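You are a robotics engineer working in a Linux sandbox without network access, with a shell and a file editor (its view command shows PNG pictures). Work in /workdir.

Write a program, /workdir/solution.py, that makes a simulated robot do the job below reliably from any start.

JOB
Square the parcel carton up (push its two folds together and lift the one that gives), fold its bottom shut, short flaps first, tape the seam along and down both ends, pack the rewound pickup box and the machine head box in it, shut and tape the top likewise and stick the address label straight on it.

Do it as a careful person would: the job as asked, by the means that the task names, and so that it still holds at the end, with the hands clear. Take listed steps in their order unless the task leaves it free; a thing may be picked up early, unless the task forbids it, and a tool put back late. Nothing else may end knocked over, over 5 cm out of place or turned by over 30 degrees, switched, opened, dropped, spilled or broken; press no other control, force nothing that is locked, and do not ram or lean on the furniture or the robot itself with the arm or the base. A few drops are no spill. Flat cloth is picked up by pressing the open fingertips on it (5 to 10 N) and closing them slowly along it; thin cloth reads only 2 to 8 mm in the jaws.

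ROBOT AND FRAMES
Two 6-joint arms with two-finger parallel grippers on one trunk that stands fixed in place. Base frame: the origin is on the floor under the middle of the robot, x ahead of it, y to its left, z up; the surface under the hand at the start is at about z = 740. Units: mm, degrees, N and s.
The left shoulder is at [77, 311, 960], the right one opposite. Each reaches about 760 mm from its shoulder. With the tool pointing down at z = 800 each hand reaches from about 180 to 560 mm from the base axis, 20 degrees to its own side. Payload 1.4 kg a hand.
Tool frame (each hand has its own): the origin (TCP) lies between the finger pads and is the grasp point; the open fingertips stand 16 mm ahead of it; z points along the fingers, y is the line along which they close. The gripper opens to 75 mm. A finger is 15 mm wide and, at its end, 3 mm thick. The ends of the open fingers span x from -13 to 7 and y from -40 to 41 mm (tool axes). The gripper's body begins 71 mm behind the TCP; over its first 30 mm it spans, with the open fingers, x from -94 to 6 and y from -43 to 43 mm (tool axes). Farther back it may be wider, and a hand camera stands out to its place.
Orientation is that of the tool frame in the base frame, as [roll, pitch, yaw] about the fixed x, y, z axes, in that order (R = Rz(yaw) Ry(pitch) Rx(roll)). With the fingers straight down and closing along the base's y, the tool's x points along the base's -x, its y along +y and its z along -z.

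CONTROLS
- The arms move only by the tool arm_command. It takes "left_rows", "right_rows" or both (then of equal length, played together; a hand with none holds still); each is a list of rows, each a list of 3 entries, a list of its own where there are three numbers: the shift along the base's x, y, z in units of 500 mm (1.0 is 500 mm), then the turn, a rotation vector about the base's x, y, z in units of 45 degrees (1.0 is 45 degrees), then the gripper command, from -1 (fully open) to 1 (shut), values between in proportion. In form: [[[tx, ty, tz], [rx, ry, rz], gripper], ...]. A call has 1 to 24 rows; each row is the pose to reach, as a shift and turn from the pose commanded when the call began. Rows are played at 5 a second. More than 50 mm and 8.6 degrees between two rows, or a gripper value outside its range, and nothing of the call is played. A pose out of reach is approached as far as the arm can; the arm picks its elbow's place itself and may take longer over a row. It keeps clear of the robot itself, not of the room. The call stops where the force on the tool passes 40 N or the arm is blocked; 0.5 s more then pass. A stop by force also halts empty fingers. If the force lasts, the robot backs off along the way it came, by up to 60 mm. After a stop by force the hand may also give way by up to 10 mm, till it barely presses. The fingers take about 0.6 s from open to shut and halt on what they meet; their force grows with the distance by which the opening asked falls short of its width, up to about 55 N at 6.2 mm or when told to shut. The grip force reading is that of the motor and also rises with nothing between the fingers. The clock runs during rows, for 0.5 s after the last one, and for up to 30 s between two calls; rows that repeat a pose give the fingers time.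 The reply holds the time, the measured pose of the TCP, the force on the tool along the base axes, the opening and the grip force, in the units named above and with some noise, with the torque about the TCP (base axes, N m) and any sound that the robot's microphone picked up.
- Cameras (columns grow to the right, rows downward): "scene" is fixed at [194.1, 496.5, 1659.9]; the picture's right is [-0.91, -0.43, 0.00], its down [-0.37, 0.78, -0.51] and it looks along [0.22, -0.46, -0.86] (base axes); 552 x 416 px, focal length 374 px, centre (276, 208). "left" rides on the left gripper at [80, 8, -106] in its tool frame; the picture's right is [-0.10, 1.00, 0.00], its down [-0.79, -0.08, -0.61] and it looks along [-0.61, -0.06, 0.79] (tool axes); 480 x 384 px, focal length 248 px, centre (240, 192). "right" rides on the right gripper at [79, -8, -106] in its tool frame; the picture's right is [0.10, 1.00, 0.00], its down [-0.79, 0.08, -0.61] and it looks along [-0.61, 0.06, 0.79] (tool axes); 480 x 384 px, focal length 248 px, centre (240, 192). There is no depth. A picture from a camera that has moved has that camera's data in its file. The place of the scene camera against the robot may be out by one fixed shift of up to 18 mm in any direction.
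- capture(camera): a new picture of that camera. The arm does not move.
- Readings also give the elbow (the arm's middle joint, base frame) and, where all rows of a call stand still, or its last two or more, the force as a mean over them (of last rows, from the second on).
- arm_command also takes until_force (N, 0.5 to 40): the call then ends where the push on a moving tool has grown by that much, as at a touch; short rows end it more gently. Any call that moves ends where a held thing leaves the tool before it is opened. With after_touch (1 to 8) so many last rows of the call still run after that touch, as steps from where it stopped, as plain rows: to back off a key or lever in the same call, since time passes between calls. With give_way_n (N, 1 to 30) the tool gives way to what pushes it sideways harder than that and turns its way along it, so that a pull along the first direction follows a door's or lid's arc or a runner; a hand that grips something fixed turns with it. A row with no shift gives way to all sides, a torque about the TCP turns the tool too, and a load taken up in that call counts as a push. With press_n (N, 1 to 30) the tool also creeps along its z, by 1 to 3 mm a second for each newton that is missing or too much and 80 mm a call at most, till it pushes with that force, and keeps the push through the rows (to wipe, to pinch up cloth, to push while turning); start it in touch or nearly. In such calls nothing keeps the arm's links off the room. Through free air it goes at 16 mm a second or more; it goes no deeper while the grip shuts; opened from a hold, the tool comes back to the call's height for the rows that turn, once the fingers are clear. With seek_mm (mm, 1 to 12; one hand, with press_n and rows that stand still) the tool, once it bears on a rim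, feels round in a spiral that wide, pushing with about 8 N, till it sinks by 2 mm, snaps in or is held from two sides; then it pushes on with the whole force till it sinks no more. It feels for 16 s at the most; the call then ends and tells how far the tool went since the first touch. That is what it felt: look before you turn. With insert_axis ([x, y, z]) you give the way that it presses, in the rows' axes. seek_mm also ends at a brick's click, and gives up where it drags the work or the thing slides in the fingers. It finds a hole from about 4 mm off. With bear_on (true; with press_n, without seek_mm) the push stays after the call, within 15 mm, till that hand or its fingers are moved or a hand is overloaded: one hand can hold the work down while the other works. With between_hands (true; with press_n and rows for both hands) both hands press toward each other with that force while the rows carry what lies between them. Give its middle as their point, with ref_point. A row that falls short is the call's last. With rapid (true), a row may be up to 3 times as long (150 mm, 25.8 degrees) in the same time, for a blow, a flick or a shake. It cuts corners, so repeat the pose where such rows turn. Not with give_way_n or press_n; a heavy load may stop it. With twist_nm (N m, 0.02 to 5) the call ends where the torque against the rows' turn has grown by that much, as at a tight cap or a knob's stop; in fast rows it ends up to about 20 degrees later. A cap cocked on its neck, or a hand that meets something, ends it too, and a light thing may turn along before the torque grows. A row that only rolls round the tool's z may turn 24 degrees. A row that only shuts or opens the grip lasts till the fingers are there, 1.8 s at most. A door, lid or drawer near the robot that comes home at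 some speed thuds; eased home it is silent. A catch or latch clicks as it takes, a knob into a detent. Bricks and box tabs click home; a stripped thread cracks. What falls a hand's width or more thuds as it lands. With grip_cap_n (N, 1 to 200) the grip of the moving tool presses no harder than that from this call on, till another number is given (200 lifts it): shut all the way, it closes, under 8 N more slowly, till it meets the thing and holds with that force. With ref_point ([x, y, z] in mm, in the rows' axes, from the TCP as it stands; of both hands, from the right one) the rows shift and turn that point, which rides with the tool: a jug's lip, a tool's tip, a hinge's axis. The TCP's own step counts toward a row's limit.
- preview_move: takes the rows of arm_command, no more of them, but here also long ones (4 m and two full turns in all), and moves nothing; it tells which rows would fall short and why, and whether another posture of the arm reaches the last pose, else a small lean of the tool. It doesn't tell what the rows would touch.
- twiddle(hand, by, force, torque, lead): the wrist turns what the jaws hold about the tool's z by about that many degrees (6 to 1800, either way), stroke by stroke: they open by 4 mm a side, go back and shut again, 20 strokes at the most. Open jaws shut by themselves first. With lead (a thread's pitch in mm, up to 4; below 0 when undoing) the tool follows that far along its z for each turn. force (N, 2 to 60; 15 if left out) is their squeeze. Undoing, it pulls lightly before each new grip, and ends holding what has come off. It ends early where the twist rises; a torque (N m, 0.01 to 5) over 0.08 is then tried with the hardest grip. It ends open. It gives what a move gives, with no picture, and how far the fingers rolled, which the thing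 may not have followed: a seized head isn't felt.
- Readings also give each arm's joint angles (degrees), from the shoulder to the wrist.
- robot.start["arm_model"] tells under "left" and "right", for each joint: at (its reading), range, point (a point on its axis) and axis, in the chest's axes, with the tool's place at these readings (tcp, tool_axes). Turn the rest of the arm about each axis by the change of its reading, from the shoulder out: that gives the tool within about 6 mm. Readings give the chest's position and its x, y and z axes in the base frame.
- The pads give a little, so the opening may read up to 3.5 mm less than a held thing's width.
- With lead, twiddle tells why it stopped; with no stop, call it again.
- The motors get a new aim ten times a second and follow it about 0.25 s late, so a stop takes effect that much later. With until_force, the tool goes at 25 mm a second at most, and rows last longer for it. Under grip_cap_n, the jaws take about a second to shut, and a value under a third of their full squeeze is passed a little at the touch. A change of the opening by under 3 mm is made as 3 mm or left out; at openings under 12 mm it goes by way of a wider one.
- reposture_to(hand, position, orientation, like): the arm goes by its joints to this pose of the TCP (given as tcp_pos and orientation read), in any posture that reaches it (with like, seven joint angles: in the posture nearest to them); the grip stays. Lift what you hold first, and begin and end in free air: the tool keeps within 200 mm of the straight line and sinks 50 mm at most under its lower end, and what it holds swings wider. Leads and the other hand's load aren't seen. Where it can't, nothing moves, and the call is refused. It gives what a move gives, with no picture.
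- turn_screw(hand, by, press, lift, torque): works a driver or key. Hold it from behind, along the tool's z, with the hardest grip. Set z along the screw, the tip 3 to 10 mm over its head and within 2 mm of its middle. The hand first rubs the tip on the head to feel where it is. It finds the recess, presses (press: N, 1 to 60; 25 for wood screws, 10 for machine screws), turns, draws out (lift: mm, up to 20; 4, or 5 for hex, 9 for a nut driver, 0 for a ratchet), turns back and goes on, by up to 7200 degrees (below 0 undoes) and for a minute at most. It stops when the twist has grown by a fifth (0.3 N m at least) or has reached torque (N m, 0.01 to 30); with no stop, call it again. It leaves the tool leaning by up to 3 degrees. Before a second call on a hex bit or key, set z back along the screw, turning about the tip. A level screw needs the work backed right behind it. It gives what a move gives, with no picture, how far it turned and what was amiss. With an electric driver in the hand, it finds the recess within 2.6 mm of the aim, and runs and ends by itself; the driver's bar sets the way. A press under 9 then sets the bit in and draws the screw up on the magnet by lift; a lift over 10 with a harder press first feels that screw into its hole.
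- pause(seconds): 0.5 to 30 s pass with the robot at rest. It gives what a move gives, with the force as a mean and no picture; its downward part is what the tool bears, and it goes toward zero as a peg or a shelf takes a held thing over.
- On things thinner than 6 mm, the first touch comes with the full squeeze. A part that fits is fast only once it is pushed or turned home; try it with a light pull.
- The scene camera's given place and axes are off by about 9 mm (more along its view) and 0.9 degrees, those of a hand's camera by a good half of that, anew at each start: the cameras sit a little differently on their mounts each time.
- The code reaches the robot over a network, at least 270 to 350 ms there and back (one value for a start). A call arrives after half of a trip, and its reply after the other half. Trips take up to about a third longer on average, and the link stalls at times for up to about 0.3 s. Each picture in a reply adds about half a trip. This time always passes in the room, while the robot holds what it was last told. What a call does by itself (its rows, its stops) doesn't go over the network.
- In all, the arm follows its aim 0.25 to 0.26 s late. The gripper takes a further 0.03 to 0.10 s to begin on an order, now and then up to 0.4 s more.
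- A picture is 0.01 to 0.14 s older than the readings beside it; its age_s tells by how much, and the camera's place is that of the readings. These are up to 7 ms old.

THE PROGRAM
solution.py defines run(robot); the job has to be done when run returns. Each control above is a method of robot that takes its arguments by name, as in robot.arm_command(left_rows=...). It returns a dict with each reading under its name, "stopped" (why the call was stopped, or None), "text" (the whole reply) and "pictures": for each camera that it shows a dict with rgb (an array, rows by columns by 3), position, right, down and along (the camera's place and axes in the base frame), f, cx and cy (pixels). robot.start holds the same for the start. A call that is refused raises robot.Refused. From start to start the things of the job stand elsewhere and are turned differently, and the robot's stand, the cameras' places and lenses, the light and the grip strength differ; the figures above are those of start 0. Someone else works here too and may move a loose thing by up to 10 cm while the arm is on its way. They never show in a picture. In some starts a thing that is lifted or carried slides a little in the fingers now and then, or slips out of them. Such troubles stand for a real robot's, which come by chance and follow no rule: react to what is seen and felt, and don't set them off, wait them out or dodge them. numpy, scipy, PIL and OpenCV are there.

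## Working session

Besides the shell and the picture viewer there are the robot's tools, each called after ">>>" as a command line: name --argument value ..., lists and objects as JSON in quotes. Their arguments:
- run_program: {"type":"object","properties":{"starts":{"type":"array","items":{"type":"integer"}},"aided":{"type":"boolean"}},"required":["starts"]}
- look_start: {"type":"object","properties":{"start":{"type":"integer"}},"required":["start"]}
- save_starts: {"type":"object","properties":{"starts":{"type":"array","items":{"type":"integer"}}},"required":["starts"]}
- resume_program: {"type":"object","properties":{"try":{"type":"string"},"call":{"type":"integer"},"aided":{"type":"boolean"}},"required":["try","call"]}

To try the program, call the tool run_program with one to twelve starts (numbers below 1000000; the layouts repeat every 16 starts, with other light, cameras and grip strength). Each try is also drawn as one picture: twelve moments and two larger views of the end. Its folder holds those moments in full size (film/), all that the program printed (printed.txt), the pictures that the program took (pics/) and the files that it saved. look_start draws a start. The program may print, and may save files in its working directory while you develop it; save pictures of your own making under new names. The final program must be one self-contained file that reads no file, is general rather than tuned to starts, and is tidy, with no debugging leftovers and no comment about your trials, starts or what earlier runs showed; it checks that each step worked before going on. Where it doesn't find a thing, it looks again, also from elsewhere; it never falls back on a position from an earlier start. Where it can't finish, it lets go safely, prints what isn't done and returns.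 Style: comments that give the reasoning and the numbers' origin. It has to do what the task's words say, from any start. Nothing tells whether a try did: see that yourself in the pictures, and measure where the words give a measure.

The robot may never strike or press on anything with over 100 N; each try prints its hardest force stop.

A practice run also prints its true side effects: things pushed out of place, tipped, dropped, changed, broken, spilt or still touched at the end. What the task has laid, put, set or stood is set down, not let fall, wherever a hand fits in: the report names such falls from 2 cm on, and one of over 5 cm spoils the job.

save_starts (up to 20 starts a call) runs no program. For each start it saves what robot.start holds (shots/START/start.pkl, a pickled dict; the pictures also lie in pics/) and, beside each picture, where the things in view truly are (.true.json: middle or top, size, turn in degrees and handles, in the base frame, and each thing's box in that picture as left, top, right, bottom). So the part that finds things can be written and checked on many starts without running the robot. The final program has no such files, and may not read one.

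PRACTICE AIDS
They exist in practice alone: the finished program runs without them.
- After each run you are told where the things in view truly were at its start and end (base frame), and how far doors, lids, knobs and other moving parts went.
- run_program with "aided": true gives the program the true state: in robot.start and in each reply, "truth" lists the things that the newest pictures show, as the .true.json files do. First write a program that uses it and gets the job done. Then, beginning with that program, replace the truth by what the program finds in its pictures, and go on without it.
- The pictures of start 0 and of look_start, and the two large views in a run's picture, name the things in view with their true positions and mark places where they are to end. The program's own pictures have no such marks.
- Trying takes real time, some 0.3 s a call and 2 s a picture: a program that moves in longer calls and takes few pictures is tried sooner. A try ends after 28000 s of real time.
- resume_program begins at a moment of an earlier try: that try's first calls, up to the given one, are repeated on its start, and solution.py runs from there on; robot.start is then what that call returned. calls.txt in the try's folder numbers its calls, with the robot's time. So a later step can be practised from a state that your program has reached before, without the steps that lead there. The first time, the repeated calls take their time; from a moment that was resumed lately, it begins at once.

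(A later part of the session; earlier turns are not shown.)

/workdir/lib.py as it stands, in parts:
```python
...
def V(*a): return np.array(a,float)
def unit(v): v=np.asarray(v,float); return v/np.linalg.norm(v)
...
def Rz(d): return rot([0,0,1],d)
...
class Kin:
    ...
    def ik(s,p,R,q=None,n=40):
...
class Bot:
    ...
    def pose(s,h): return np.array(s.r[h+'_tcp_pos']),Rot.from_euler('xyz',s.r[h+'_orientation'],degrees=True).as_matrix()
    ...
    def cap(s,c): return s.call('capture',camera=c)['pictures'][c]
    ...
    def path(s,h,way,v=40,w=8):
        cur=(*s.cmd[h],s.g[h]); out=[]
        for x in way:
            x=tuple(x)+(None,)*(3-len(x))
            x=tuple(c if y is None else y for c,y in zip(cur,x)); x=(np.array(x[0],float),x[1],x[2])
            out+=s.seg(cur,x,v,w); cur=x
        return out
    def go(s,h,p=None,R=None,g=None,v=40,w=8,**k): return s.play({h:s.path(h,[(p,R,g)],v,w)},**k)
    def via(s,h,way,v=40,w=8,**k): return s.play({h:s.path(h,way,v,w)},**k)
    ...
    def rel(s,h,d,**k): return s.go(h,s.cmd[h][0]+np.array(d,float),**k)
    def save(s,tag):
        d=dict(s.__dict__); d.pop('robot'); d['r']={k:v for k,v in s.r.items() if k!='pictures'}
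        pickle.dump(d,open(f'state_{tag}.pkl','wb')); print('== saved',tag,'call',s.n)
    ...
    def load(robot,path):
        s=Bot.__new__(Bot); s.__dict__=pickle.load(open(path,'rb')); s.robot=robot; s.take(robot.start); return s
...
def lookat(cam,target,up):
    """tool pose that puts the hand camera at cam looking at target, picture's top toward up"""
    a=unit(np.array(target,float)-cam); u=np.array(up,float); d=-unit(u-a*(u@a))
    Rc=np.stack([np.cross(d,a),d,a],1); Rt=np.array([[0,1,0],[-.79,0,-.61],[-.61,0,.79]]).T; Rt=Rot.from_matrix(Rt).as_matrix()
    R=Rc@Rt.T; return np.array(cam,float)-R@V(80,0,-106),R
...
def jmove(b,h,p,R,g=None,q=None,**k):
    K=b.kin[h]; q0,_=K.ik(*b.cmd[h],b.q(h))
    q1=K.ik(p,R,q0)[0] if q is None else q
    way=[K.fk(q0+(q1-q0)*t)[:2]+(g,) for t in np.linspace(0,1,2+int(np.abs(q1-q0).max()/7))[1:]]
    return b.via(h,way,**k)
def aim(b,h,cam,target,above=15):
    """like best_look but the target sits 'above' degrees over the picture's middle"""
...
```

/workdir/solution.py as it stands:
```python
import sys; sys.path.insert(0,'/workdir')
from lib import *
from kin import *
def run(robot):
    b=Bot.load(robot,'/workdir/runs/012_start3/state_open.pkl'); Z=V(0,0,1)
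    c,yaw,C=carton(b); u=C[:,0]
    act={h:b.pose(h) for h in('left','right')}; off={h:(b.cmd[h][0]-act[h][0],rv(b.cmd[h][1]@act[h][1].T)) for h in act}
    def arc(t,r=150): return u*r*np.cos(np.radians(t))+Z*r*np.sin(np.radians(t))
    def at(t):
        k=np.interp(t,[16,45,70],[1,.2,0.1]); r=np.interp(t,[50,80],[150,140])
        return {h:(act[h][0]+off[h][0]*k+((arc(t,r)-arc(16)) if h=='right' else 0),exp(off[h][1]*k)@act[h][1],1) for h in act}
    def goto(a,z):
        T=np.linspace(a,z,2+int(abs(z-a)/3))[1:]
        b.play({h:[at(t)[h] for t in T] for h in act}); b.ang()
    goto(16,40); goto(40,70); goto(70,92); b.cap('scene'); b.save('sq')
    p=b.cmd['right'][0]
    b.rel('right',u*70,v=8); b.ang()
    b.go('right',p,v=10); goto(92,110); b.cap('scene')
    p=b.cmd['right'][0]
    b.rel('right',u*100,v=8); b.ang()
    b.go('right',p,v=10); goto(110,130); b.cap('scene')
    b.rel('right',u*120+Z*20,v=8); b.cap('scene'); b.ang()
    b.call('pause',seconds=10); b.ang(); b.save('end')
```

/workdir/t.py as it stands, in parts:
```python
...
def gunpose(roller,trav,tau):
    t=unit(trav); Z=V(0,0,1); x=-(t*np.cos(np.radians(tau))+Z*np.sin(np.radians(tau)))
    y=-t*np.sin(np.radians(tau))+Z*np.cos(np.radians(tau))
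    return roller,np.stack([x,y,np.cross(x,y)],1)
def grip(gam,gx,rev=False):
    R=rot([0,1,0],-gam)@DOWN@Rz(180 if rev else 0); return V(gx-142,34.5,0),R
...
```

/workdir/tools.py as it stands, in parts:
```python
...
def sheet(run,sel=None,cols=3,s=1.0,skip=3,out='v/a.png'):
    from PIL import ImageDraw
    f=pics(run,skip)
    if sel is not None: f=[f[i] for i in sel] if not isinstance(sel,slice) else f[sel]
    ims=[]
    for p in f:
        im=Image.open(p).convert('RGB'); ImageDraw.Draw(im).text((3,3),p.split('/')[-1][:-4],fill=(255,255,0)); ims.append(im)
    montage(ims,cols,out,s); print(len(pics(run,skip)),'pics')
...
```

View /workdir/start0/pics/000_scene.png

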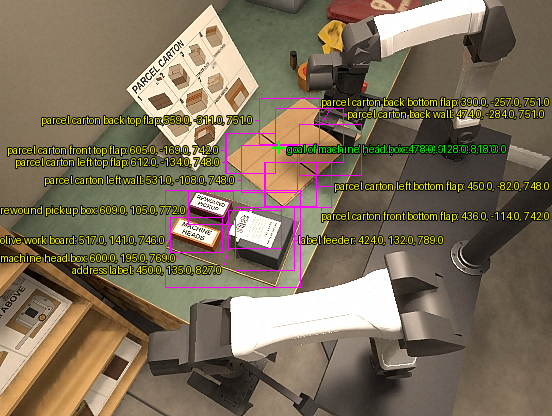

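```bash
cd /workdir && ls runs/013_start3 runs/013_start3/film shots/3 shots/3/pics 2>/dev/null; cat runs/013_start3/calls.txt | tail -20; cat shots/3/pics/*scene*.true.json 2>/dev/null | head -c 6000
```

```text
runs/013_start3:
calls.txt
film
film.png
pics
printed.txt
solution.py
state_end.pkl
state_sq.pkl

runs/013_start3/film:
00_0s.png
01_11s.png
02_17s.png
03_27s.png
04_32s.png
05_40s.png
06_46s.png
07_54s.png
08_57s.png
09_66s.png
10_71s.png
11_82s.png

shots/3:
pics
start.pkl

shots/3/pics:
000_left.json
000_left.png
000_left.true.json
000_right.json
000_right.png
000_right.true.json
000_scene.json
000_scene.png
000_scene.true.json
27 35.8 s arm_command
28 37.1 s arm_command
29 38.3 s arm_command
30 39.6 s arm_command
31 40.1 s capture
32 43.1 s arm_command
33 46.2 s arm_command
34 48.7 s arm_command
35 49.0 s capture
36 51.9 s arm_command
37 54.4 s arm_command
38 56.6 s arm_command
39 57.0 s capture
40 60.6 s arm_command
41 63.7 s arm_command
42 66.0 s arm_command
43 66.3 s capture
44 70.6 s arm_command
45 70.9 s capture
46 82.0 s pause
{"time_s": 0.0, "things": [{"name": "parcel carton", "centre": [375.0, -42.0, 742.0], "size": [220.0, 101.0, 4.0], "yaw": -99.0, "tilt": 0, "foot_top_z": [740.0, 743.0]}, {"name": "rewound pickup box", "centre": [441.0, 300.0, 772.0], "size": [110.0, 52.0, 40.0], "yaw": 10.0, "tilt": 0, "foot_top_z": [752.0, 792.0], "box": [148, 219, 169, 234]}, {"name": "parcel carton inside", "top": [331.0, -35.0, 818.0], "size": [208.0, 138.0], "yaw": -99.0}, {"name": "machine head box", "centre": [458.0, 211.0, 769.0], "size": [125.0, 50.0, 35.0], "yaw": 10.0, "tilt": 0, "foot_top_z": [752.0, 787.0], "box": [183, 178, 211, 229]}, {"name": "address label", "centre": [602.0, 283.0, 827.0], "size": [76.0, 114.0, 0.0], "yaw": -80.0, "tilt": 0, "foot_top_z":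 [826.0, 828.0], "box": [139, 104, 181, 147]}, {"name": "parcel carton front bottom flap", "centre": [288.0, -28.0, 742.0], "handles": [[264.0, 12.0, 742.0]], "moves": "turns", "axis": [0.16, 0.99, 0.0], "pivot": [325.0, -34.0, 742.0], "now": 0.0, "shut_open": [90.0, 0.0], "box": [254, 264, 357, 305]}, {"name": "parcel carton left bottom flap", "centre": [297.0, 6.0, 748.0], "handles": [[264.0, -13.0, 749.0]], "moves": "turns", "axis": [-0.16, -0.99, 0.03], "pivot": [335.0, 0.0, 748.0], "now": 0.0, "shut_open": [90.0, 0.0], "box": [254, 252, 328, 297]}, {"name": "parcel carton left wall", "centre": [381.0, -7.0, 748.0], "moves": "turns", "axis": [-0.99, 0.16, 0.0], "pivot": [369.0, -81.0, 749.0], "now": 2.0, "shut_open": [90.0, 0.0], "box": [258, 210, 332, 262]}, {"name": "parcel carton back bottom flap", "centre": [264.0, -176.0, 751.0], "handles": [[229.0, -206.0, 751.0]], "moves": "turns", "axis": [-0.16, -0.99, 0.0], "pivot": [302.0, -182.0, 751.0], "now": 0.0, "shut_open": [90.0, 0.0], "box": [326, 263, 432, 315]}, {"name": "parcel carton back wall", "centre": [352.0, -190.0, 751.0], "moves": "turns", "axis": [-0.99, 0.16, 0.0], "pivot": [334.0, -298.0, 749.0], "now": 178.0, "shut_open": [90.0, 0.0], "box": [328, 217, 436, 279]}, {"name": "parcel carton front top flap", "centre": [463.0, -56.0, 742.0], "handles": [[492.0, -60.0, 742.0]], "moves": "turns", "axis": [-0.16, -0.99, 0.0], "pivot": [425.0, -50.0, 742.0], "now": 0.0, "shut_open": [90.0, 0.0], "box": [272, 177, 338, 217]}, {"name": "parcel carton left top flap", "centre": [465.0, -20.0, 748.0], "handles": [[494.0, -25.0, 748.0]], "moves": "turns", "axis": [0.16, 0.99, -0.03], "pivot": [427.0, -14.0, 748.0], "now": 0.0, "shut_open": [90.0, 0.0], "box": [267, 178, 335, 217]}, {"name": "parcel carton back top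 flap", "centre": [439.0, -204.0, 751.0], "handles": [[469.0, -208.0, 751.0]], "moves": "turns", "axis": [0.16, 0.99, 0.0], "pivot": [402.0, -198.0, 751.0], "now": 0.0, "shut_open": [90.0, 0.0], "box": [335, 197, 434, 232]}, {"name": "olive work board", "centre": [536.0, 271.0, 746.0], "size": [200.0, 320.0, 12.0], "yaw": -80.0, "tilt": 0, "foot_top_z": [740.0, 752.0], "box": [130, 101, 226, 246]}, {"name": "label feeder", "centre": [628.0, 288.0, 789.0], "size": [120.0, 118.0, 75.0], "yaw": -80.0, "tilt": 0, "foot_top_z": [752.0, 827.0], "box": [128, 88, 194, 150]}, {"name": "red tape gun", "centre": [434.0, -450.0, 769.0], "size": [307.0, 125.0, 58.0], "yaw": -22.0, "tilt": 0, "foot_top_z": [740.0, 798.0], "handles": [[341.0, -431.0, 769.0]], "box": [474, 150, 549, 214]}]}
```

View /workdir/runs/013_start3/film.png

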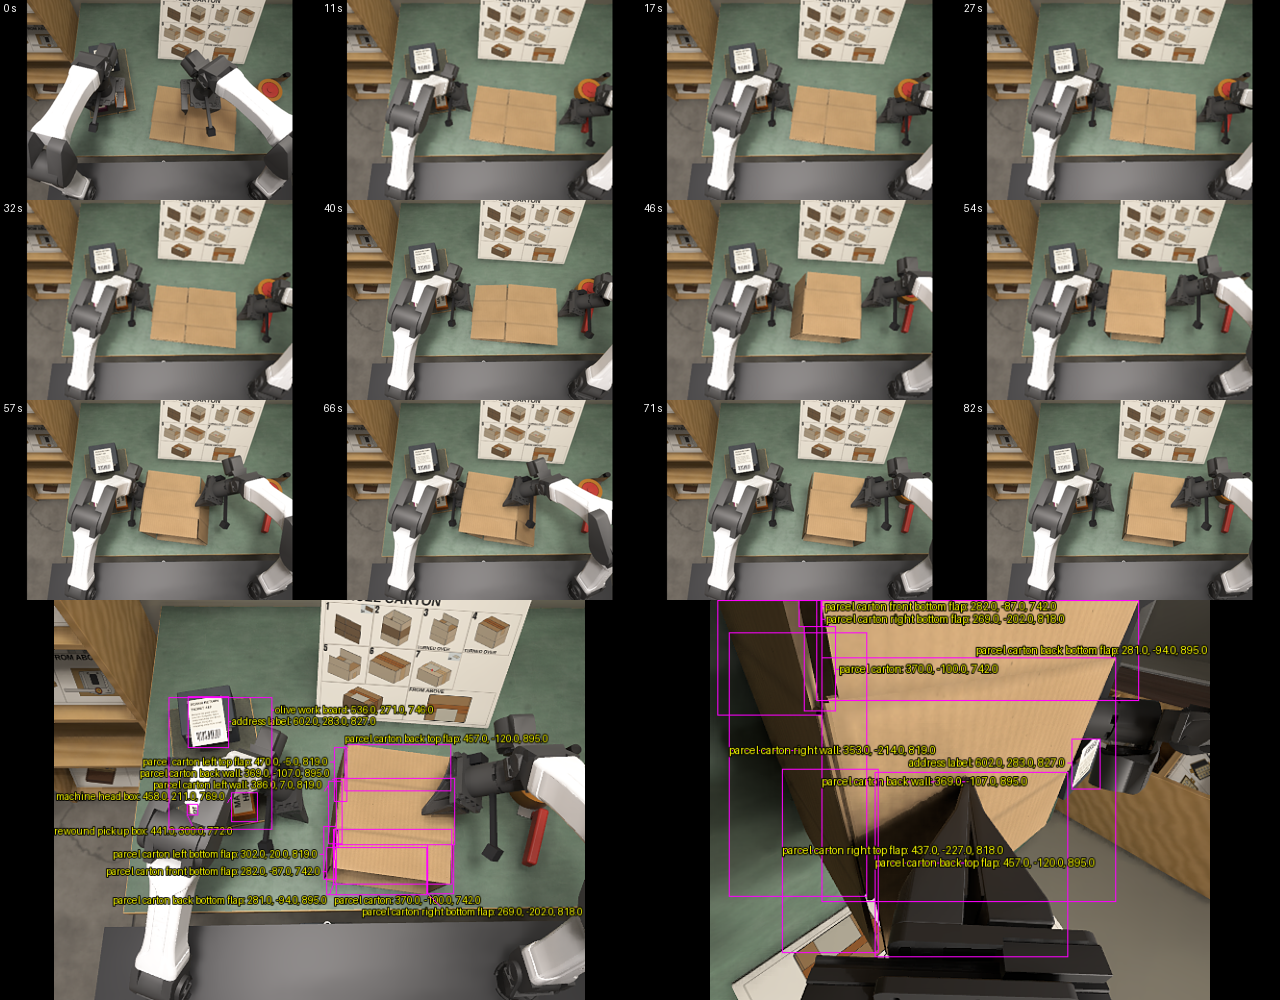

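```bash
cd /workdir && cat runs/013_start3/printed.txt | tail -30; cat runs/012_start3/solution.py; ls v; nproc; free -g
```

```text
#32 t43 l p [393.7  70.9 761.1] err [ 3.5 19.7 -7.9] [ 4.2 -0.1  1.4] F [ 2.4  6.  -0.5] op 0.0 q [ 20  45 104  18  58  24]
#32 t43 r p [ 358.7 -270.   853.5] err [  4.4 -19.6  -8.2] [-4.8 -1.6 -0.3] F [ 0.8 -8.6  2.9] op 0.0 q [-13  24 113  45  54  -4]
    backB=-0 backT=0 backW=139 frontB=1 frontT=0 leftB=-0 leftT=0 leftW=41 rightB=0 [381.0, -42.0, 742.0] -96.0 0
#33 t46 l p [393.5  72.5 760.3] err [ 1.4  9.2 -3.1] [ 2.  -0.1  0.5] F [-2.   2.4  2.2] op 0.0 q [ 20  44 104  18  58  24]
#33 t46 r p [ 366.9 -204.8  896.9] err [ 2.8 -6.9  3.3] [-1.  -0.4 -0.8] F [-0.3 -3.8  4.4] op 0.0 q [ -2  18 111  46  54  11]
    backB=-0 backT=0 backW=106 frontB=1 frontT=0 leftB=-0 leftT=0 leftW=74 rightB=0 [381.0, -43.0, 743.0] -96.0 1
#34 t49 l p [393.5  72.5 760.3] err [ 1.4  9.2 -3.1] [ 2.  -0.1  0.5] F [-1.2  3.1  2.1] op 0.0 q [ 20  44 104  18  58  24]
#34 t49 r p [ 373.1 -146.9  902.8] err [ 3.3 -2.6  3.9] [ 0.6 -1.1 -0.2] F [-0.4 -1.4  1.7] op 0.0 q [  8  17 111  39  54  21]
    backB=-0 backT=0 backW=83 frontB=1 frontT=0 leftB=-0 leftT=0 leftW=97 rightB=0 [381.0, -43.0, 743.0] -96.0 1
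== saved sq call 35
#36 t52 r p [ 363.2 -213.2  897.7] err [ 0.8  0.7 -1.2] [ 0.4 -0.8  0.1] F [-2.7  1.3 -0.7] op 0.0 q [ -3  18 112  47  53   7]
    backB=-0 backT=0 backW=109 frontB=1 frontT=0 leftB=-0 leftT=0 leftW=71 rightB=0 rightT=-0 rightW=71 [381.0, -43.0, 742.0] -96.0 0
#37 t54 r p [ 370.6 -143.9  903.9] err [0.8 0.4 5. ] [ 0.8 -0.5 -0.1] F [-1.3 -3.4  1.9] op 0.0 q [  8  17 111  39  54  22]
#38 t57 l p [393.5  72.4 760.3] err [ 1.4  9.1 -3.1] [ 1.9 -0.   0.5] F [-0.6  2.4  0.1] op 0.0 q [ 20  44 104  18  58  24]
#38 t57 r p [ 372.9 -105.7  892.7] err [-1.4 -4.2  2.2] [-0.8 -0.2 -0.4] F [-1.1 -2.8  1.4] op 0.0 q [ 15  19 111  34  57  29]
    backB=-0 backT=0 backW=62 frontB=1 frontT=0 leftB=-0 leftT=0 leftW=118 rightB=0 rightT=-0 rightW=118 [375.0, -70.0, 746.0] -97.0 2
#40 t61 r p [ 362.1 -191.4  904.9] err [-1.7  9.6 14.4] [ 3.7  0.1 -0.1] F [-1.4 -0.6  5.4] op 0.0 q [ -1  17 112  46  50  11]
    backB=-0 backT=0 backW=99 frontB=1 frontT=0 leftB=-0 leftT=0 leftW=81 rightB=0 rightT=-0 rightW=81 [375.0, -69.0, 742.0] -97.0 0
#41 t64 r p [ 374.3 -102.7  896.1] err [ 0.  -1.2  5.6] [ 0.8  0.1 -0. ] F [-2.1 -1.7  1.8] op 0.0 q [ 15  20 110  34  56  29]
#42 t66 l p [395.2  68.4 761.2] err [ 3.1  5.1 -2.2] [ 1.3 -0.6  0.5] F [-0.6  1.8 -0.7] op 0.0 q [ 20  45 104  17  58  24]
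#42 t66 r p [379.6 -60.8 873.4] err [ 0.9 -1.2  7.2] [ 0.8 -0.1 -0.1] F [-1.7 -1.7  3.3] op 0.0 q [ 21  24 110  26  57  36]
    backB=-0 backT=0 backW=45 frontB=1 frontT=0 leftB=-0 leftT=0 leftW=135 rightB=0 rightT=-0 rightW=135 [369.0, -101.0, 749.0] -98.0 4
#44 t71 r p [ 365.6 -166.4  905.2] err [-0.5 12.6 19. ] [5.4 0.1 0. ] F [-1.9  0.2  5.5] op 0.0 q [  3  18 112  42  48  16]
    backB=-0 backT=0 backW=92 frontB=1 frontT=0 leftB=-0 leftT=0 leftW=88 rightB=0 rightT=-0 rightW=88 [370.0, -100.0, 742.0] -98.0 0
    backB=-0 backT=0 backW=93 frontB=1 frontT=0 leftB=-0 leftT=0 leftW=87 rightB=0 rightT=-0 rightW=88 [370.0, -100.0, 742.0] -98.0 0
== saved end call 46
import sys; sys.path.insert(0,'/workdir')
from lib import *
from kin import *
def run(robot):
    b=Bot(robot); Z=V(0,0,1); zt={}
    for hl,hr in [(0,8.5)]:
        c,yaw,C=carton(b); u=C[:,0]
        RL=tool(yaw+9,35,90); RR=tool(yaw+180,35,90)
        RL=max([tool(yaw+9,35,r) for r in(-90,90)],key=lambda R:ik('left',c-120*u+20*Z,R)[1])
        b.both([(tip(c-122*u+50*Z,RL),RL,1),(tip(c-122*u+20*Z,RL),)],[(tip(c+275*u+50*Z,RR),RR,1),(tip(c+275*u+15*Z,RR),)],quiet=True)
        for h in('left','right'):
            r=b.rel(h,[0,0,-40],v=5,until_force=4,quiet=True); zt[h]=tipof(b.pose(h))[2]; b.rel(h,[0,0,1],quiet=True)
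        Rw={'left':RL,'right':RR}; zw={'left':zt['left']+hl,'right':zt['right']+hr}
        def step(dl,dr,gain=.8,lift=None):
            way={}
            for h,d in(('left',dl),('right',-dr)):
                p,R=b.pose(h); pc,Rc=b.cmd[h]
                up=(zw[h]-tipof((p,R))[2])*gain
                if h=='left': up=np.clip((b.F(h)[2]-3)*.4,-2,4)
                if h=='right' and lift is not None: up=lift
                way[h]=b.path(h,[(pc+d*u+Z*up,exp(.6*rv(Rw[h]@R.T))@Rc)],v=4)
            keep={h:way[h][-1][:2] for h in way}
            r=b.play(way,quiet=True)
            if not r['stopped']: b.cmd.update(keep)
            return r
        def rep(k):
            print(k,b.F('left'),b.F('right'),np.round([tipof(b.pose(h))[2]-zt[h] for h in zt],1),b.truth['parcel carton left wall']['now'],b.truth['parcel carton back wall']['centre'][2],b.truth['parcel carton inside']['top'])
        step(0,0); step(6,6); step(6,4); step(3,3); b.cap('scene')
        for k in range(8): step(7,7)
        rep(0); b.save('pushed')
        for k in range(12):
            r=step(0,1,lift=4); rep(k)
            if r['stopped'] or b.truth['parcel carton left wall']['now']>15: break
        b.cap('scene'); b.show('left'); b.show('right'); b.save('open')
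a.png
b.png
c.png
2
               total        used        free      shared  buff/cache   available
Mem:               3           0           3           0           0           3
Swap:              0           0           0
```

```bash
cd /workdir && cat runs/004_start3/solution.py; cat runs/004_start3/printed.txt | tail -30; cat > t2.py <<'E'
from t import *
for rev in (False,True):
  for gam in (0,20,35):
    best=[]
    for x in range(280,560,40):
      for y in range(-320,60,40):
        for az in range(0,360,10):
            t=Rz(az)@V(1,0,0); P=[];RR=[]
            for s,tau in[(-60,60),(-60,40),(60,40),(60,65)]:
                o,G=gunpose(V(x,y,762)+t*s,t,tau); g,R=grip(gam,-60,rev); P.append(o+G@g); RR.append(G@R)
            q,m,L=ik('right',np.array(P),np.array(RR)); best.append((round(m.min()),x,y,az))
    print(rev,gam,sorted(best)[::-1][:6])
E
python t2.py
```

```text
import sys; sys.path.insert(0,'/workdir')
from lib import *
def run(robot):
    b=Bot(robot)
    P=V(400,-120,980)
    b.go('right',P,DOWN)
    x=aim(b,'left',V(444,130,1040),V(444,-120,1040),18); jmove(b,'left',x[1],x[2],q=x[3],g=1); b.cap('left')
    b.go('right',P+V(44,-44,0),Rz(90)@DOWN); b.cap('left')
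    b.go('right',g=1); b.rel('right',[0,0,0]); b.cap('left')
    b.go('right',P+V(44,44,0),Rz(-90)@DOWN,g=-1); b.cap('left')
    # the gun
    g=b.truth['red tape gun']; H=np.array(g['handles'][0]); yaw=g['yaw']
    R=Rz(yaw)@DOWN
    b.go('right',H+V(0,0,120),R); b.cap('right')
    a=Rz(yaw)@V(1,0,0)
    H=H+a*15
    b.go('right',H+V(0,0,40),R); b.cap('right')
    b.go('right',H+V(0,0,-5),v=15); b.cap('right')
    b.go('right',g=1); b.rel('right',[0,0,0]); b.save('grip')
    b.rel('right',[0,0,150],v=20); b.cap('right'); print(b.truth['red tape gun'])
    b.call('pause',seconds=1); b.show('right'); print(b.r['right_torque'],b.r['right_gripper_force'])
    b.go('right',V(330,-250,1000),Rz(60)@DOWN); b.cap('left'); print(b.truth['red tape gun']); b.cap('scene')
#1 t1 r p [ 398.8 -119.5  978.7] err [-1.2  0.5 -1.3] [-0.2 -0.3  0.1] F [-6.3 -2.2 -3.3] op 75.0 q [25 36 58 86 90 25]
#2 t6 l p [ 437.2    5.6 1080.3] err [-0.4  2.3  1.2] [0.  0.2 0.5] F [3.1 0.  1.3] op 0.0 q [ 23  13  89  26  33 -43]
#4 t8 r p [ 409.8 -133.2  979. ] err [-34.2  30.8  -1. ] [  0.2  -0.4 -63.9] F [-6.7 -3.5 -3.6] op 75.0 q [26 38 54 88 90  0]
#6 t10 r p [ 410.5 -134.2  979.5] err [-33.5  29.8  -0.5] [  0.1  -0.2 -64.1] F [-2.7 -1.4 -1.5] op 0.0 q [25 38 53 88 90  0]
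#7 t11 r p [ 410.5 -133.8  979.6] err [-33.5  30.2  -0.4] [  0.2  -0.3 -64. ] F [-1.5 -1.1 -1.1] op 0.0 q [26 38 53 88 90  0]
#9 t16 r p [412.3 -79.1 975.6] err [-31.7  -3.1  -4.4] [-0.6  0.3 -0.9] F [2.1 0.  1.1] op 74.8 q [ 27  28  70  82  90 118]
#11 t19 r p [ 308.4 -434.3  888. ] err [-32.6  -3.3  -1. ] [-0.4 -0.  -0.9] F [1.  0.1 1.7] op 74.8 q [-27  15 109  56  90  -4]
#13 t21 r p [ 321.3 -438.8  810. ] err [-33.6  -2.2   1. ] [-0.3 -0.2 -0.7] F [-2.6  1.2  2.1] op 74.8 q [-27  26 114  40  90  -4]
#15 t23 r p [ 322.5 -440.   762.4] err [-32.4  -3.4  -1.6] [-0.3 -0.1 -0.7] F [-0.3 -0.2  1.5] op 74.8 q [-27  33 116  31  90  -4]
#17 t25 r p [ 323.7 -438.1  761.7] err [-31.2  -1.5  -2.3] [-0.1 -0.4 -0.7] F [ 0.9 -0.1  0.4] op 21.8 q [-27  33 116  30  90  -4]
#18 t26 r p [ 323.7 -438.1  761.7] err [-31.2  -1.5  -2.3] [-0.1 -0.4 -0.7] F [0.6 0.2 0.2] op 21.8 q [-27  33 116  30  90  -4]
== saved grip call 18
#19 t28 r p [ 310.5 -430.8  901.3] err [-44.4   5.8 -12.7] [ 1.8  3.5 -0.9] F [-0.4  0.3 -7.1] op 21.8 q [-27  18 103  63  90  -4]
{'name': 'red tape gun', 'centre': [415.0, -459.0, 898.0], 'size': [307.0, 125.0, 58.0], 'yaw': -23.0, 'tilt': 5, 'foot_top_z': [854.0, 942.0], 'handles': [[323.0, -439.0, 906.0]]}
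#21 t31 r p [ 310.1 -430.7  901.2] err [-44.8   5.9 -12.8] [ 1.8  3.7 -0.9] F [ 0.3  0.2 -4.8] op 21.8 q [-27  18 103  63  90  -4]
[0.17, 0.51, -0.02] 57.3
#22 t34 r p [ 291.5 -257.1  988.5] err [-38.5  -7.1 -11.5] [-2.   2.2 -1. ] F [ 1.1 -0.5 -4.3] op 21.8 q [ 18   1 102  80  91 -41]
{'name': 'red tape gun', 'centre': [331.0, -154.0, 988.0], 'size': [307.0, 125.0, 58.0], 'yaw': 59.0, 'tilt': 4, 'foot_top_z': [948.0, 1028.0], 'handles': [[297.0, -243.0, 994.0]]}
False 0 [(-37, 520, 40, 190), (-37, 520, 40, 180), (-37, 520, 40, 170), (-37, 520, 40, 160), (-37, 520, 40, 150), (-37, 520, 40, 140)]
False 20 [(19, 520, -120, 180), (19, 480, -40, 190), (19, 440, 40, 200), (18, 520, -40, 190), (18, 480, 40, 200), (17, 520, 40, 200)]
False 35 [(28, 520, 0, 200), (26, 520, 40, 200), (25, 480, 40, 200), (25, 480, 0, 200), (25, 440, 40, 210), (24, 520, -80, 190)]
True 0 [(27, 520, 40, 110), (27, 520, 0, 100), (24, 480, 40, 110), (24, 480, -40, 90), (24, 440, 40, 100), (23, 520, -80, 90)]
True 20 [(45, 520, 40, 130), (43, 520, 0, 130), (42, 520, 40, 140), (41, 480, 40, 130), (40, 520, -40, 120), (40, 520, -80, 120)]
True 35 [(54, 520, 40, 150), (53, 520, 0, 150), (49, 520, 40, 160), (49, 480, 40, 150), (48, 520, -40, 140), (48, 480, 0, 150)]
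```

```bash
cd /workdir && cat > solution.py <<'E'
import sys; sys.path.insert(0,'/workdir')
from lib import *
from kin import *
from t import gunpose,grip
def run(robot):
    b=Bot(robot); Z=V(0,0,1)
    g=b.truth['red tape gun']; G=Rz(g['yaw']); o=np.array(g['centre'])+G@V(142,-51.5,0)
    gp,gR=grip(28,-70)
    p,R=o+G@gp,G@gR
    b.via('right',[(p+V(0,0,150),R),(p-R[:,2]*40,R)]); b.go('right',p+R[:,2]*6,v=12)
    b.go('right',g=1); b.rel('right',[0,0,0]); b.cap('right'); b.save('grip')
    gp=G.T@(b.pose('right')[0]-o); gR=G.T@b.pose('right')[1]; print(gp)
    b.rel('right',[0,0,170],v=25)
    def T(P,tau):
        o,G=gunpose(np.array(P,float),V(-1,0,0),tau); return o+G@gp,G@gR
    x=aim(b,'left',V(400,110,860),V(420,-100,770),10); jmove(b,'left',x[1],x[2],q=x[3],g=1)
    jmove(b,'right',*T((470,-100,850),45)); b.cap('left'); b.cap('scene'); b.cap('right'); print(b.truth['red tape gun'])
    b.go('right',*T((470,-100,800),45),v=20); b.cap('left'); b.save('above')
E
```

```text
(no output)
```

>>> run_program --starts '[3]' --aided true

```text
start 3: the program ran to its end; ended at 22 s after 13 calls; force stops 0; side effects: tape gun is still touched; picture: runs/014_start3/film.png
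truly, at the start (base frame, mm): parcel carton middle [375.0, -42.0, 742.0], turned -99.0 degrees; rewound pickup box middle [441.0, 300.0, 772.0], turned 10.0 degrees; parcel carton inside top [331.0, -35.0, 818.0], turned -99.0 degrees; machine head box middle [458.0, 211.0, 769.0], turned 10.0 degrees; address label middle [602.0, 283.0, 827.0], turned -80.0 degrees; parcel carton front bottom flap middle [288.0, -28.0, 742.0], turned to 0.0 degrees (shut 90.0, open 0.0); parcel carton left bottom flap middle [297.0, 6.0, 748.0], turned to 0.0 degrees (shut 90.0, open 0.0); parcel carton left wall middle [381.0, -7.0, 748.0], turned to 2.0 degrees (shut 90.0, open 0.0); parcel carton back bottom flap middle [264.0, -176.0, 751.0], turned to 0.0 degrees (shut 90.0, open 0.0); parcel carton back wall middle [352.0, -190.0, 751.0], turned to 178.0 degrees (shut 90.0, open 0.0); parcel carton front top flap middle [463.0, -56.0, 742.0], turned to 0.0 degrees (shut 90.0, open 0.0); parcel carton left top flap middle [465.0, -20.0, 748.0], turned to 0.0 degrees (shut 90.0, open 0.0); parcel carton back top flap middle [439.0, -204.0, 751.0], turned to 0.0 degrees (shut 90.0, open 0.0); olive work board middle [536.0, 271.0, 746.0], turned -80.0 degrees; label feeder middle [628.0, 288.0, 789.0], turned -80.0 degrees; red tape gun middle [434.0, -450.0, 769.0], turned -22.0 degrees
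truly, at the end (base frame, mm): rewound pickup box middle [441.0, 300.0, 772.0], turned 10.0 degrees; parcel carton inside top [331.0, -35.0, 818.0], turned -99.0 degrees; machine head box middle [458.0, 211.0, 769.0], turned 10.0 degrees; address label middle [602.0, 283.0, 827.0], turned -80.0 degrees; parcel carton left wall middle [381.0, -7.0, 748.0], turned to 2.0 degrees (shut 90.0, open 0.0); parcel carton left top flap middle [465.0, -20.0, 748.0], turned to 0.0 degrees (shut 90.0, open 0.0); red tape gun middle [388.0, -100.0, 918.0], turned 0.0 degrees; parcel carton left bottom flap middle [297.0, 6.0, 748.0], turned to 0.0 degrees (shut 90.0, open 0.0); parcel carton front bottom flap middle [288.0, -28.0, 742.0], turned to 0.0 degrees (shut 90.0, open 0.0); parcel carton back wall middle [352.0, -190.0, 751.0], turned to 178.0 degrees (shut 90.0, open 0.0); parcel carton back top flap middle [439.0, -204.0, 751.0], turned to 0.0 degrees (shut 90.0, open 0.0); parcel carton back bottom flap middle [264.0, -176.0, 751.0], turned to 0.0 degrees (shut 90.0, open 0.0); olive work board middle [536.0, 271.0, 746.0], turned -80.0 degrees; carton leaflet middle [738.0, -174.0, 873.0], turned -94.0 degrees; label feeder middle [628.0, 288.0, 789.0], turned -80.0 degrees
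truly, parts that move: parcel carton front bottom flap turns from 90 (shut) to 0 (open) degrees: 0 at the start, 0 to 0 on the way, 0 at the end; parcel carton left bottom flap turns from 90 (shut) to 0 (open) degrees: 0 at the start, 0 to 0 on the way, 0 at the end; parcel carton left wall turns from 90 (shut) to 0 (open) degrees: 2 at the start, 2 to 2 on the way, 2 at the end; parcel carton back bottom flap turns from 90 (shut) to 0 (open) degrees: 0 at the start, 0 to 0 on the way, 0 at the end; parcel carton back wall turns from 90 (shut) to 0 (open) degrees: 178 at the start, 178 to 178 on the way, 178 at the end; parcel carton front top flap turns from 90 (shut) to 0 (open) degrees: 0 at the start, 0 to 0 on the way, 0 at the end; parcel carton left top flap turns from 90 (shut) to 0 (open) degrees: 0 at the start, 0 to 0 on the way, 0 at the end; parcel carton back top flap turns from 90 (shut) to 0 (open) degrees: 0 at the start, 0 to 0 on the way, 0 at the end
#1 t3 r p [ 347.9 -434.2  802. ] err [ 2.6 -1.7 -2.3] [-0.1 -0.2 -0.2] F [0.4 0.7 1.8] op 75.0 q [-25  11 140   1  88  -3]
#2 t5 r p [ 363.  -440.9  763.4] err [-2.3 -0.3 -0.3] [ 0.2  0.3 -0.1] F [-1.3 -0.4  2.4] op 75.0 q [-25  22 137  -7  88  -3]
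#3 t6 r p [ 365.9 -441.7  764.3] err [ 0.6 -1.1  0.6] [-0.   0.1  0.3] F [-0.5  0.3  0.6] op 21.8 q [-25  22 137  -7  88  -3]
#4 t7 r p [ 365.9 -441.7  764.3] err [ 0.6 -1.1  0.6] [-0.   0.1  0.3] F [-0.1  0.2  1.1] op 21.8 q [-25  22 137  -7  88  -3]
== saved grip call 5
[-208.3   33.7   -4.7]
#6 t10 r p [ 345.6 -435.1  916.2] err [-19.7   5.5 -17.5] [ 2.1  5.4 -0.1] F [-1.1  0.  -6.4] op 21.8 q [-26   1 119  38  89  -3]
#7 t14 l p [415.9 -18.9 830.6] err [ 0.9 -1.   2.2] [ 0.  -0.4  0.5] F [1.4 0.3 1.2] op 0.0 q [ 34  38  93  24  58 -37]
#8 t18 r p [342.5 -98.8 996.3] err [ -3.9  -3.5 -24.6] [-2.   7.5 -2. ] F [ 2.7 -0.9 -2.8] op 21.8 q [  8  -6 143  -4  36 101]
{'name': 'red tape gun', 'centre': [391.0, -101.0, 963.0], 'size': [307.0, 125.0, 58.0], 'yaw': 0.0, 'tilt': 90, 'foot_top_z': [805.0, 1120.0], 'handles': [[317.0, -101.0, 1023.0]]}
#12 t21 r p [340.2 -98.6 950.7] err [ -6.4  -3.3 -20.4] [-2.1  7.1 -2.1] F [-2.1 -0.4 -2.3] op 21.8 q [  8   2 149 -19  36 101]
== saved above call 13
```

```bash
cd /workdir && python -c "
from tools import *
sheet(14,cols=3,s=1.0)"
```

```text
5 pics
```

View /workdir/v/a.png

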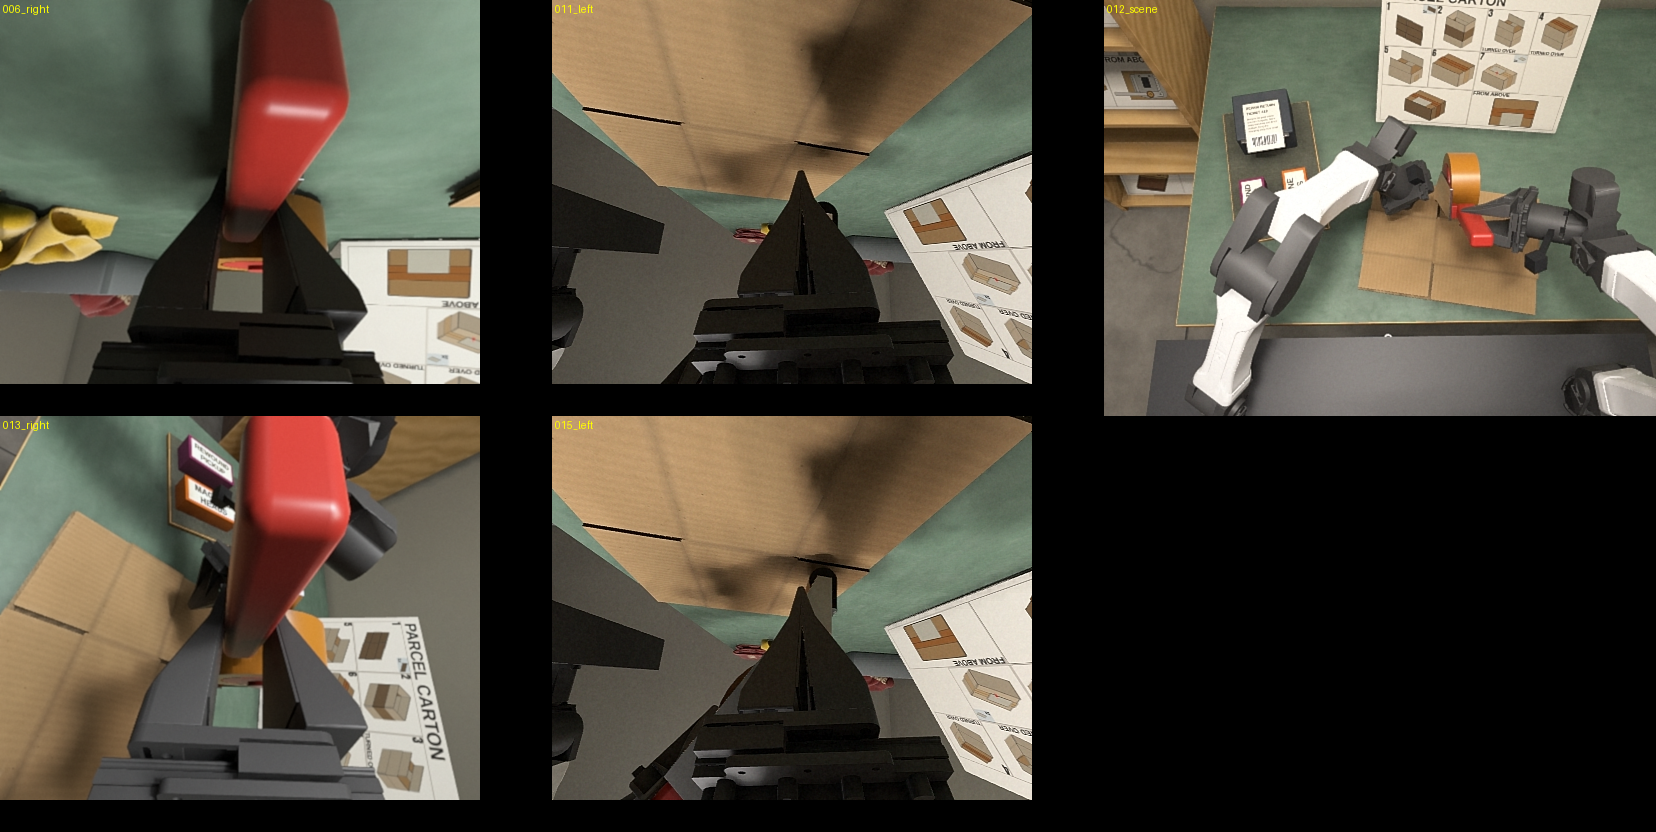

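```bash
cd /workdir && cat >> lib.py <<'E'
def watch(b,h,cam,target,up=None,above=22,g=-1):
    from kin import ik
    cam=np.array(cam,float); a=unit(np.array(target,float)-cam); e1=unit(np.cross(a,[0,0,1])); e2=np.cross(a,e1); out=[]
    for t in range(0,360,15):
        u=e1*np.cos(np.radians(t))+e2*np.sin(np.radians(t))
        p,R=lookat(cam,cam+a-u*np.tan(np.radians(above)),u); q,m,_=ik(h,p,R)
        low=min(p[2]-16,(p+R@V(-94,43,-71))[2],(p+R@V(-94,-43,-71))[2])
        if m>3: out.append((min(low-810,30)+(0 if up is None else 40*u@unit(up)),p,R,q))
    x=max(out,key=lambda x:x[0]); jmove(b,h,x[1],x[2],q=x[3],g=g,quiet=True)
E
cat > solution.py <<'E'
import sys; sys.path.insert(0,'/workdir')
from lib import *
from kin import *
from t import gunpose,grip
def run(robot):
    b=Bot.load(robot,'/workdir/runs/014_start3/state_above.pkl'); Z=V(0,0,1)
    watch(b,'left',(380,120,880),(430,-100,760),up=(1,0,0)); b.cap('left')
    def rep():
        b.cap('left'); t=b.truth['red tape gun']; print('   gun',t['centre'],t['foot_top_z'],t['handles'],b.truth['parcel carton inside']['top'],b.r['right_torque'],[l for l in b.r['text'].split('\n') if not l.startswith(('left_','right_','chest','time'))], set(b.truth)-old)
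    old=set(b.truth)
    b.rel('right',[0,0,-15],v=5); rep()
    b.rel('right',[0,0,-15],v=5); rep(); b.save('touch')
    b.rel('right',[-40,0,0],v=5); rep()
    b.rel('right',[-40,0,0],v=5); rep(); b.cap('scene'); b.save('drag')
    b.rel('right',[0,0,60],v=5); rep(); b.cap('scene')
E
```

```text
(no output)
```

>>> resume_program --try "014_start3" --call 13 --aided true

```text
start 3: the program ran to its end; ended at 42 s after 14 calls; force stops 0; side effects: tape gun is still touched; picture: runs/015_start3/film.png
truly, at the start (base frame, mm): parcel carton middle [375.0, -42.0, 742.0], turned -99.0 degrees; rewound pickup box middle [441.0, 300.0, 772.0], turned 10.0 degrees; parcel carton inside top [331.0, -35.0, 818.0], turned -99.0 degrees; machine head box middle [458.0, 211.0, 769.0], turned 10.0 degrees; address label middle [602.0, 283.0, 827.0], turned -80.0 degrees; parcel carton front bottom flap middle [288.0, -28.0, 742.0], turned to 0.0 degrees (shut 90.0, open 0.0); parcel carton left bottom flap middle [297.0, 6.0, 748.0], turned to 0.0 degrees (shut 90.0, open 0.0); parcel carton left wall middle [381.0, -7.0, 748.0], turned to 2.0 degrees (shut 90.0, open 0.0); parcel carton back bottom flap middle [264.0, -176.0, 751.0], turned to 0.0 degrees (shut 90.0, open 0.0); parcel carton back wall middle [352.0, -190.0, 751.0], turned to 178.0 degrees (shut 90.0, open 0.0); parcel carton front top flap middle [463.0, -56.0, 742.0], turned to 0.0 degrees (shut 90.0, open 0.0); parcel carton left top flap middle [465.0, -20.0, 748.0], turned to 0.0 degrees (shut 90.0, open 0.0); parcel carton back top flap middle [439.0, -204.0, 751.0], turned to 0.0 degrees (shut 90.0, open 0.0); olive work board middle [536.0, 271.0, 746.0], turned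 -80.0 degrees; label feeder middle [628.0, 288.0, 789.0], turned -80.0 degrees; red tape gun middle [434.0, -450.0, 769.0], turned -22.0 degrees
truly, at the end (base frame, mm): rewound pickup box middle [441.0, 300.0, 772.0], turned 10.0 degrees; parcel carton inside top [331.0, -35.0, 818.0], turned -99.0 degrees; machine head box middle [458.0, 211.0, 769.0], turned 10.0 degrees; address label middle [602.0, 283.0, 827.0], turned -80.0 degrees; red tape gun middle [309.0, -100.0, 943.0], turned 1.0 degrees; parcel carton back bottom flap middle [264.0, -176.0, 751.0], turned to 0.0 degrees (shut 90.0, open 0.0); olive work board middle [536.0, 271.0, 746.0], turned -80.0 degrees; parcel carton front bottom flap middle [288.0, -28.0, 742.0], turned to 0.0 degrees (shut 90.0, open 0.0); parcel carton left bottom flap middle [297.0, 6.0, 748.0], turned to 0.0 degrees (shut 90.0, open 0.0); parcel carton back wall middle [352.0, -190.0, 751.0], turned to 178.0 degrees (shut 90.0, open 0.0); label feeder middle [628.0, 288.0, 789.0], turned -80.0 degrees; parcel carton left wall middle [381.0, -7.0, 748.0], turned to 2.0 degrees (shut 90.0, open 0.0); parcel carton back top flap middle [439.0, -204.0, 751.0], turned to 0.5 degrees (shut 90.0, open 0.0); parcel carton front top flap middle [463.0, -56.0, 742.0], turned to 0.0 degrees (shut 90.0, open 0.0); parcel carton left top flap middle [465.0, -20.0, 748.0], turned to 0.0 degrees (shut 90.0, open 0.0)
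truly, parts that move: parcel carton front bottom flap turns from 90 (shut) to 0 (open) degrees: 0 at the start, 0 to 0 on the way, 0 at the end; parcel carton left bottom flap turns from 90 (shut) to 0 (open) degrees: 0 at the start, 0 to 0 on the way, 0 at the end; parcel carton left wall turns from 90 (shut) to 0 (open) degrees: 2 at the start, 2 to 2 on the way, 2 at the end; parcel carton back bottom flap turns from 90 (shut) to 0 (open) degrees: 0 at the start, 0 to 0 on the way, 0 at the end; parcel carton back wall turns from 90 (shut) to 0 (open) degrees: 178 at the start, 178 to 178 on the way, 178 at the end; parcel carton front top flap turns from 90 (shut) to 0 (open) degrees: 0 at the start, 0 to 0 on the way, 0 at the end; parcel carton left top flap turns from 90 (shut) to 0 (open) degrees: 0 at the start, 0 to 0 on the way, 0 at the end; parcel carton back top flap turns from 90 (shut) to 0 (open) degrees: 0 at the start, 0 to 0.5 on the way, 0.5 at the end
  UNREACHABLE left 4 of 23 (19, [-28, 21, 126, -10, 0, 42], -2) (22, [-44, 17, 135, -22, -15, 65], -17)
  FAR left [ 70.2 -75.1 -41.7] ['left hand out of reach, approached as far as the arm can: row 20 (row 20: joint 5 at its end (1 is at the shoulder); short by 13.0 mm and 3.0 degrees)', "left joints allow a turn about the tool's z of: [160.0, -110.0]"]
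#16 t29 r p [340.6 -97.6 937.2] err [ -6.   -2.3 -18.9] [-2.   6.8 -2. ] F [ 0.7 -0.2 -2.5] op 21.8 q [  8   5 151 -24  36 101]
   gun [389.0, -100.0, 905.0] [748.0, 1062.0] [[315.0, -100.0, 964.0]] [331.0, -35.0, 818.0] [0.05, 0.35, 0.01] ["right joints allow a turn about the tool's z of: [10.0, -220.0]"] set()
#18 t31 r p [345.3 -97.2 929.8] err [ -1.3  -1.9 -11.3] [-1.3  3.6 -1.5] F [-0.4 -1.  -0.9] op 21.8 q [  8   9 151 -31  36 101]
   gun [396.0, -97.0, 901.0] [747.0, 1055.0] [[318.0, -99.0, 956.0]] [331.0, -35.0, 819.0] [-0.06, 0.18, -0.04] ["right joints allow a turn about the tool's z of: [10.0, -220.0]"] set()
== saved touch call 19
#20 t34 r p [305.1 -97.8 929.3] err [ -1.5  -2.5 -11.8] [-1.3  3.2 -1.1] F [ 2.2  0.7 -3.6] op 21.8 q [  9   2 160 -34  36 101]
   gun [356.0, -98.0, 901.0] [747.0, 1054.0] [[278.0, -101.0, 955.0]] [331.0, -35.0, 818.0] [-0.01, 0.09, 0.03] ["right joints allow a turn about the tool's z of: [10.0, -230.0]"] set()
#22 t37 r p [266.  -97.4 929.5] err [ -0.6  -2.1 -11.6] [-1.3  3.2 -1.2] F [ 0.7  0.4 -0.3] op 21.8 q [ 12  -6 169 -36  38 104]
   gun [317.0, -97.0, 901.0] [747.0, 1055.0] [[239.0, -100.0, 955.0]] [331.0, -35.0, 818.0] [-0.02, 0.17, -0.01] ["right joints allow a turn about the tool's z of: [10.0, -210.0]"] set()
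== saved drag call 24
#25 t41 r p [260.6 -99.3 976.8] err [ -6.   -4.  -24.3] [-2.2  7.2 -1.7] F [ 0.1  0.4 -5.3] op 21.8 q [ 12 -25 162  -6  39 104]
   gun [309.0, -100.0, 943.0] [786.0, 1101.0] [[235.0, -101.0, 1003.0]] [331.0, -35.0, 818.0] [0.0, 0.22, 0.02] ["right joints allow a turn about the tool's z of: [10.0, -230.0]"] set()
```

```bash
cd /workdir && python -c "
from tools import *
sheet(15,sel=slice(-8,None),cols=4,s=1.0,skip=0)"
```

```text
9 pics
```

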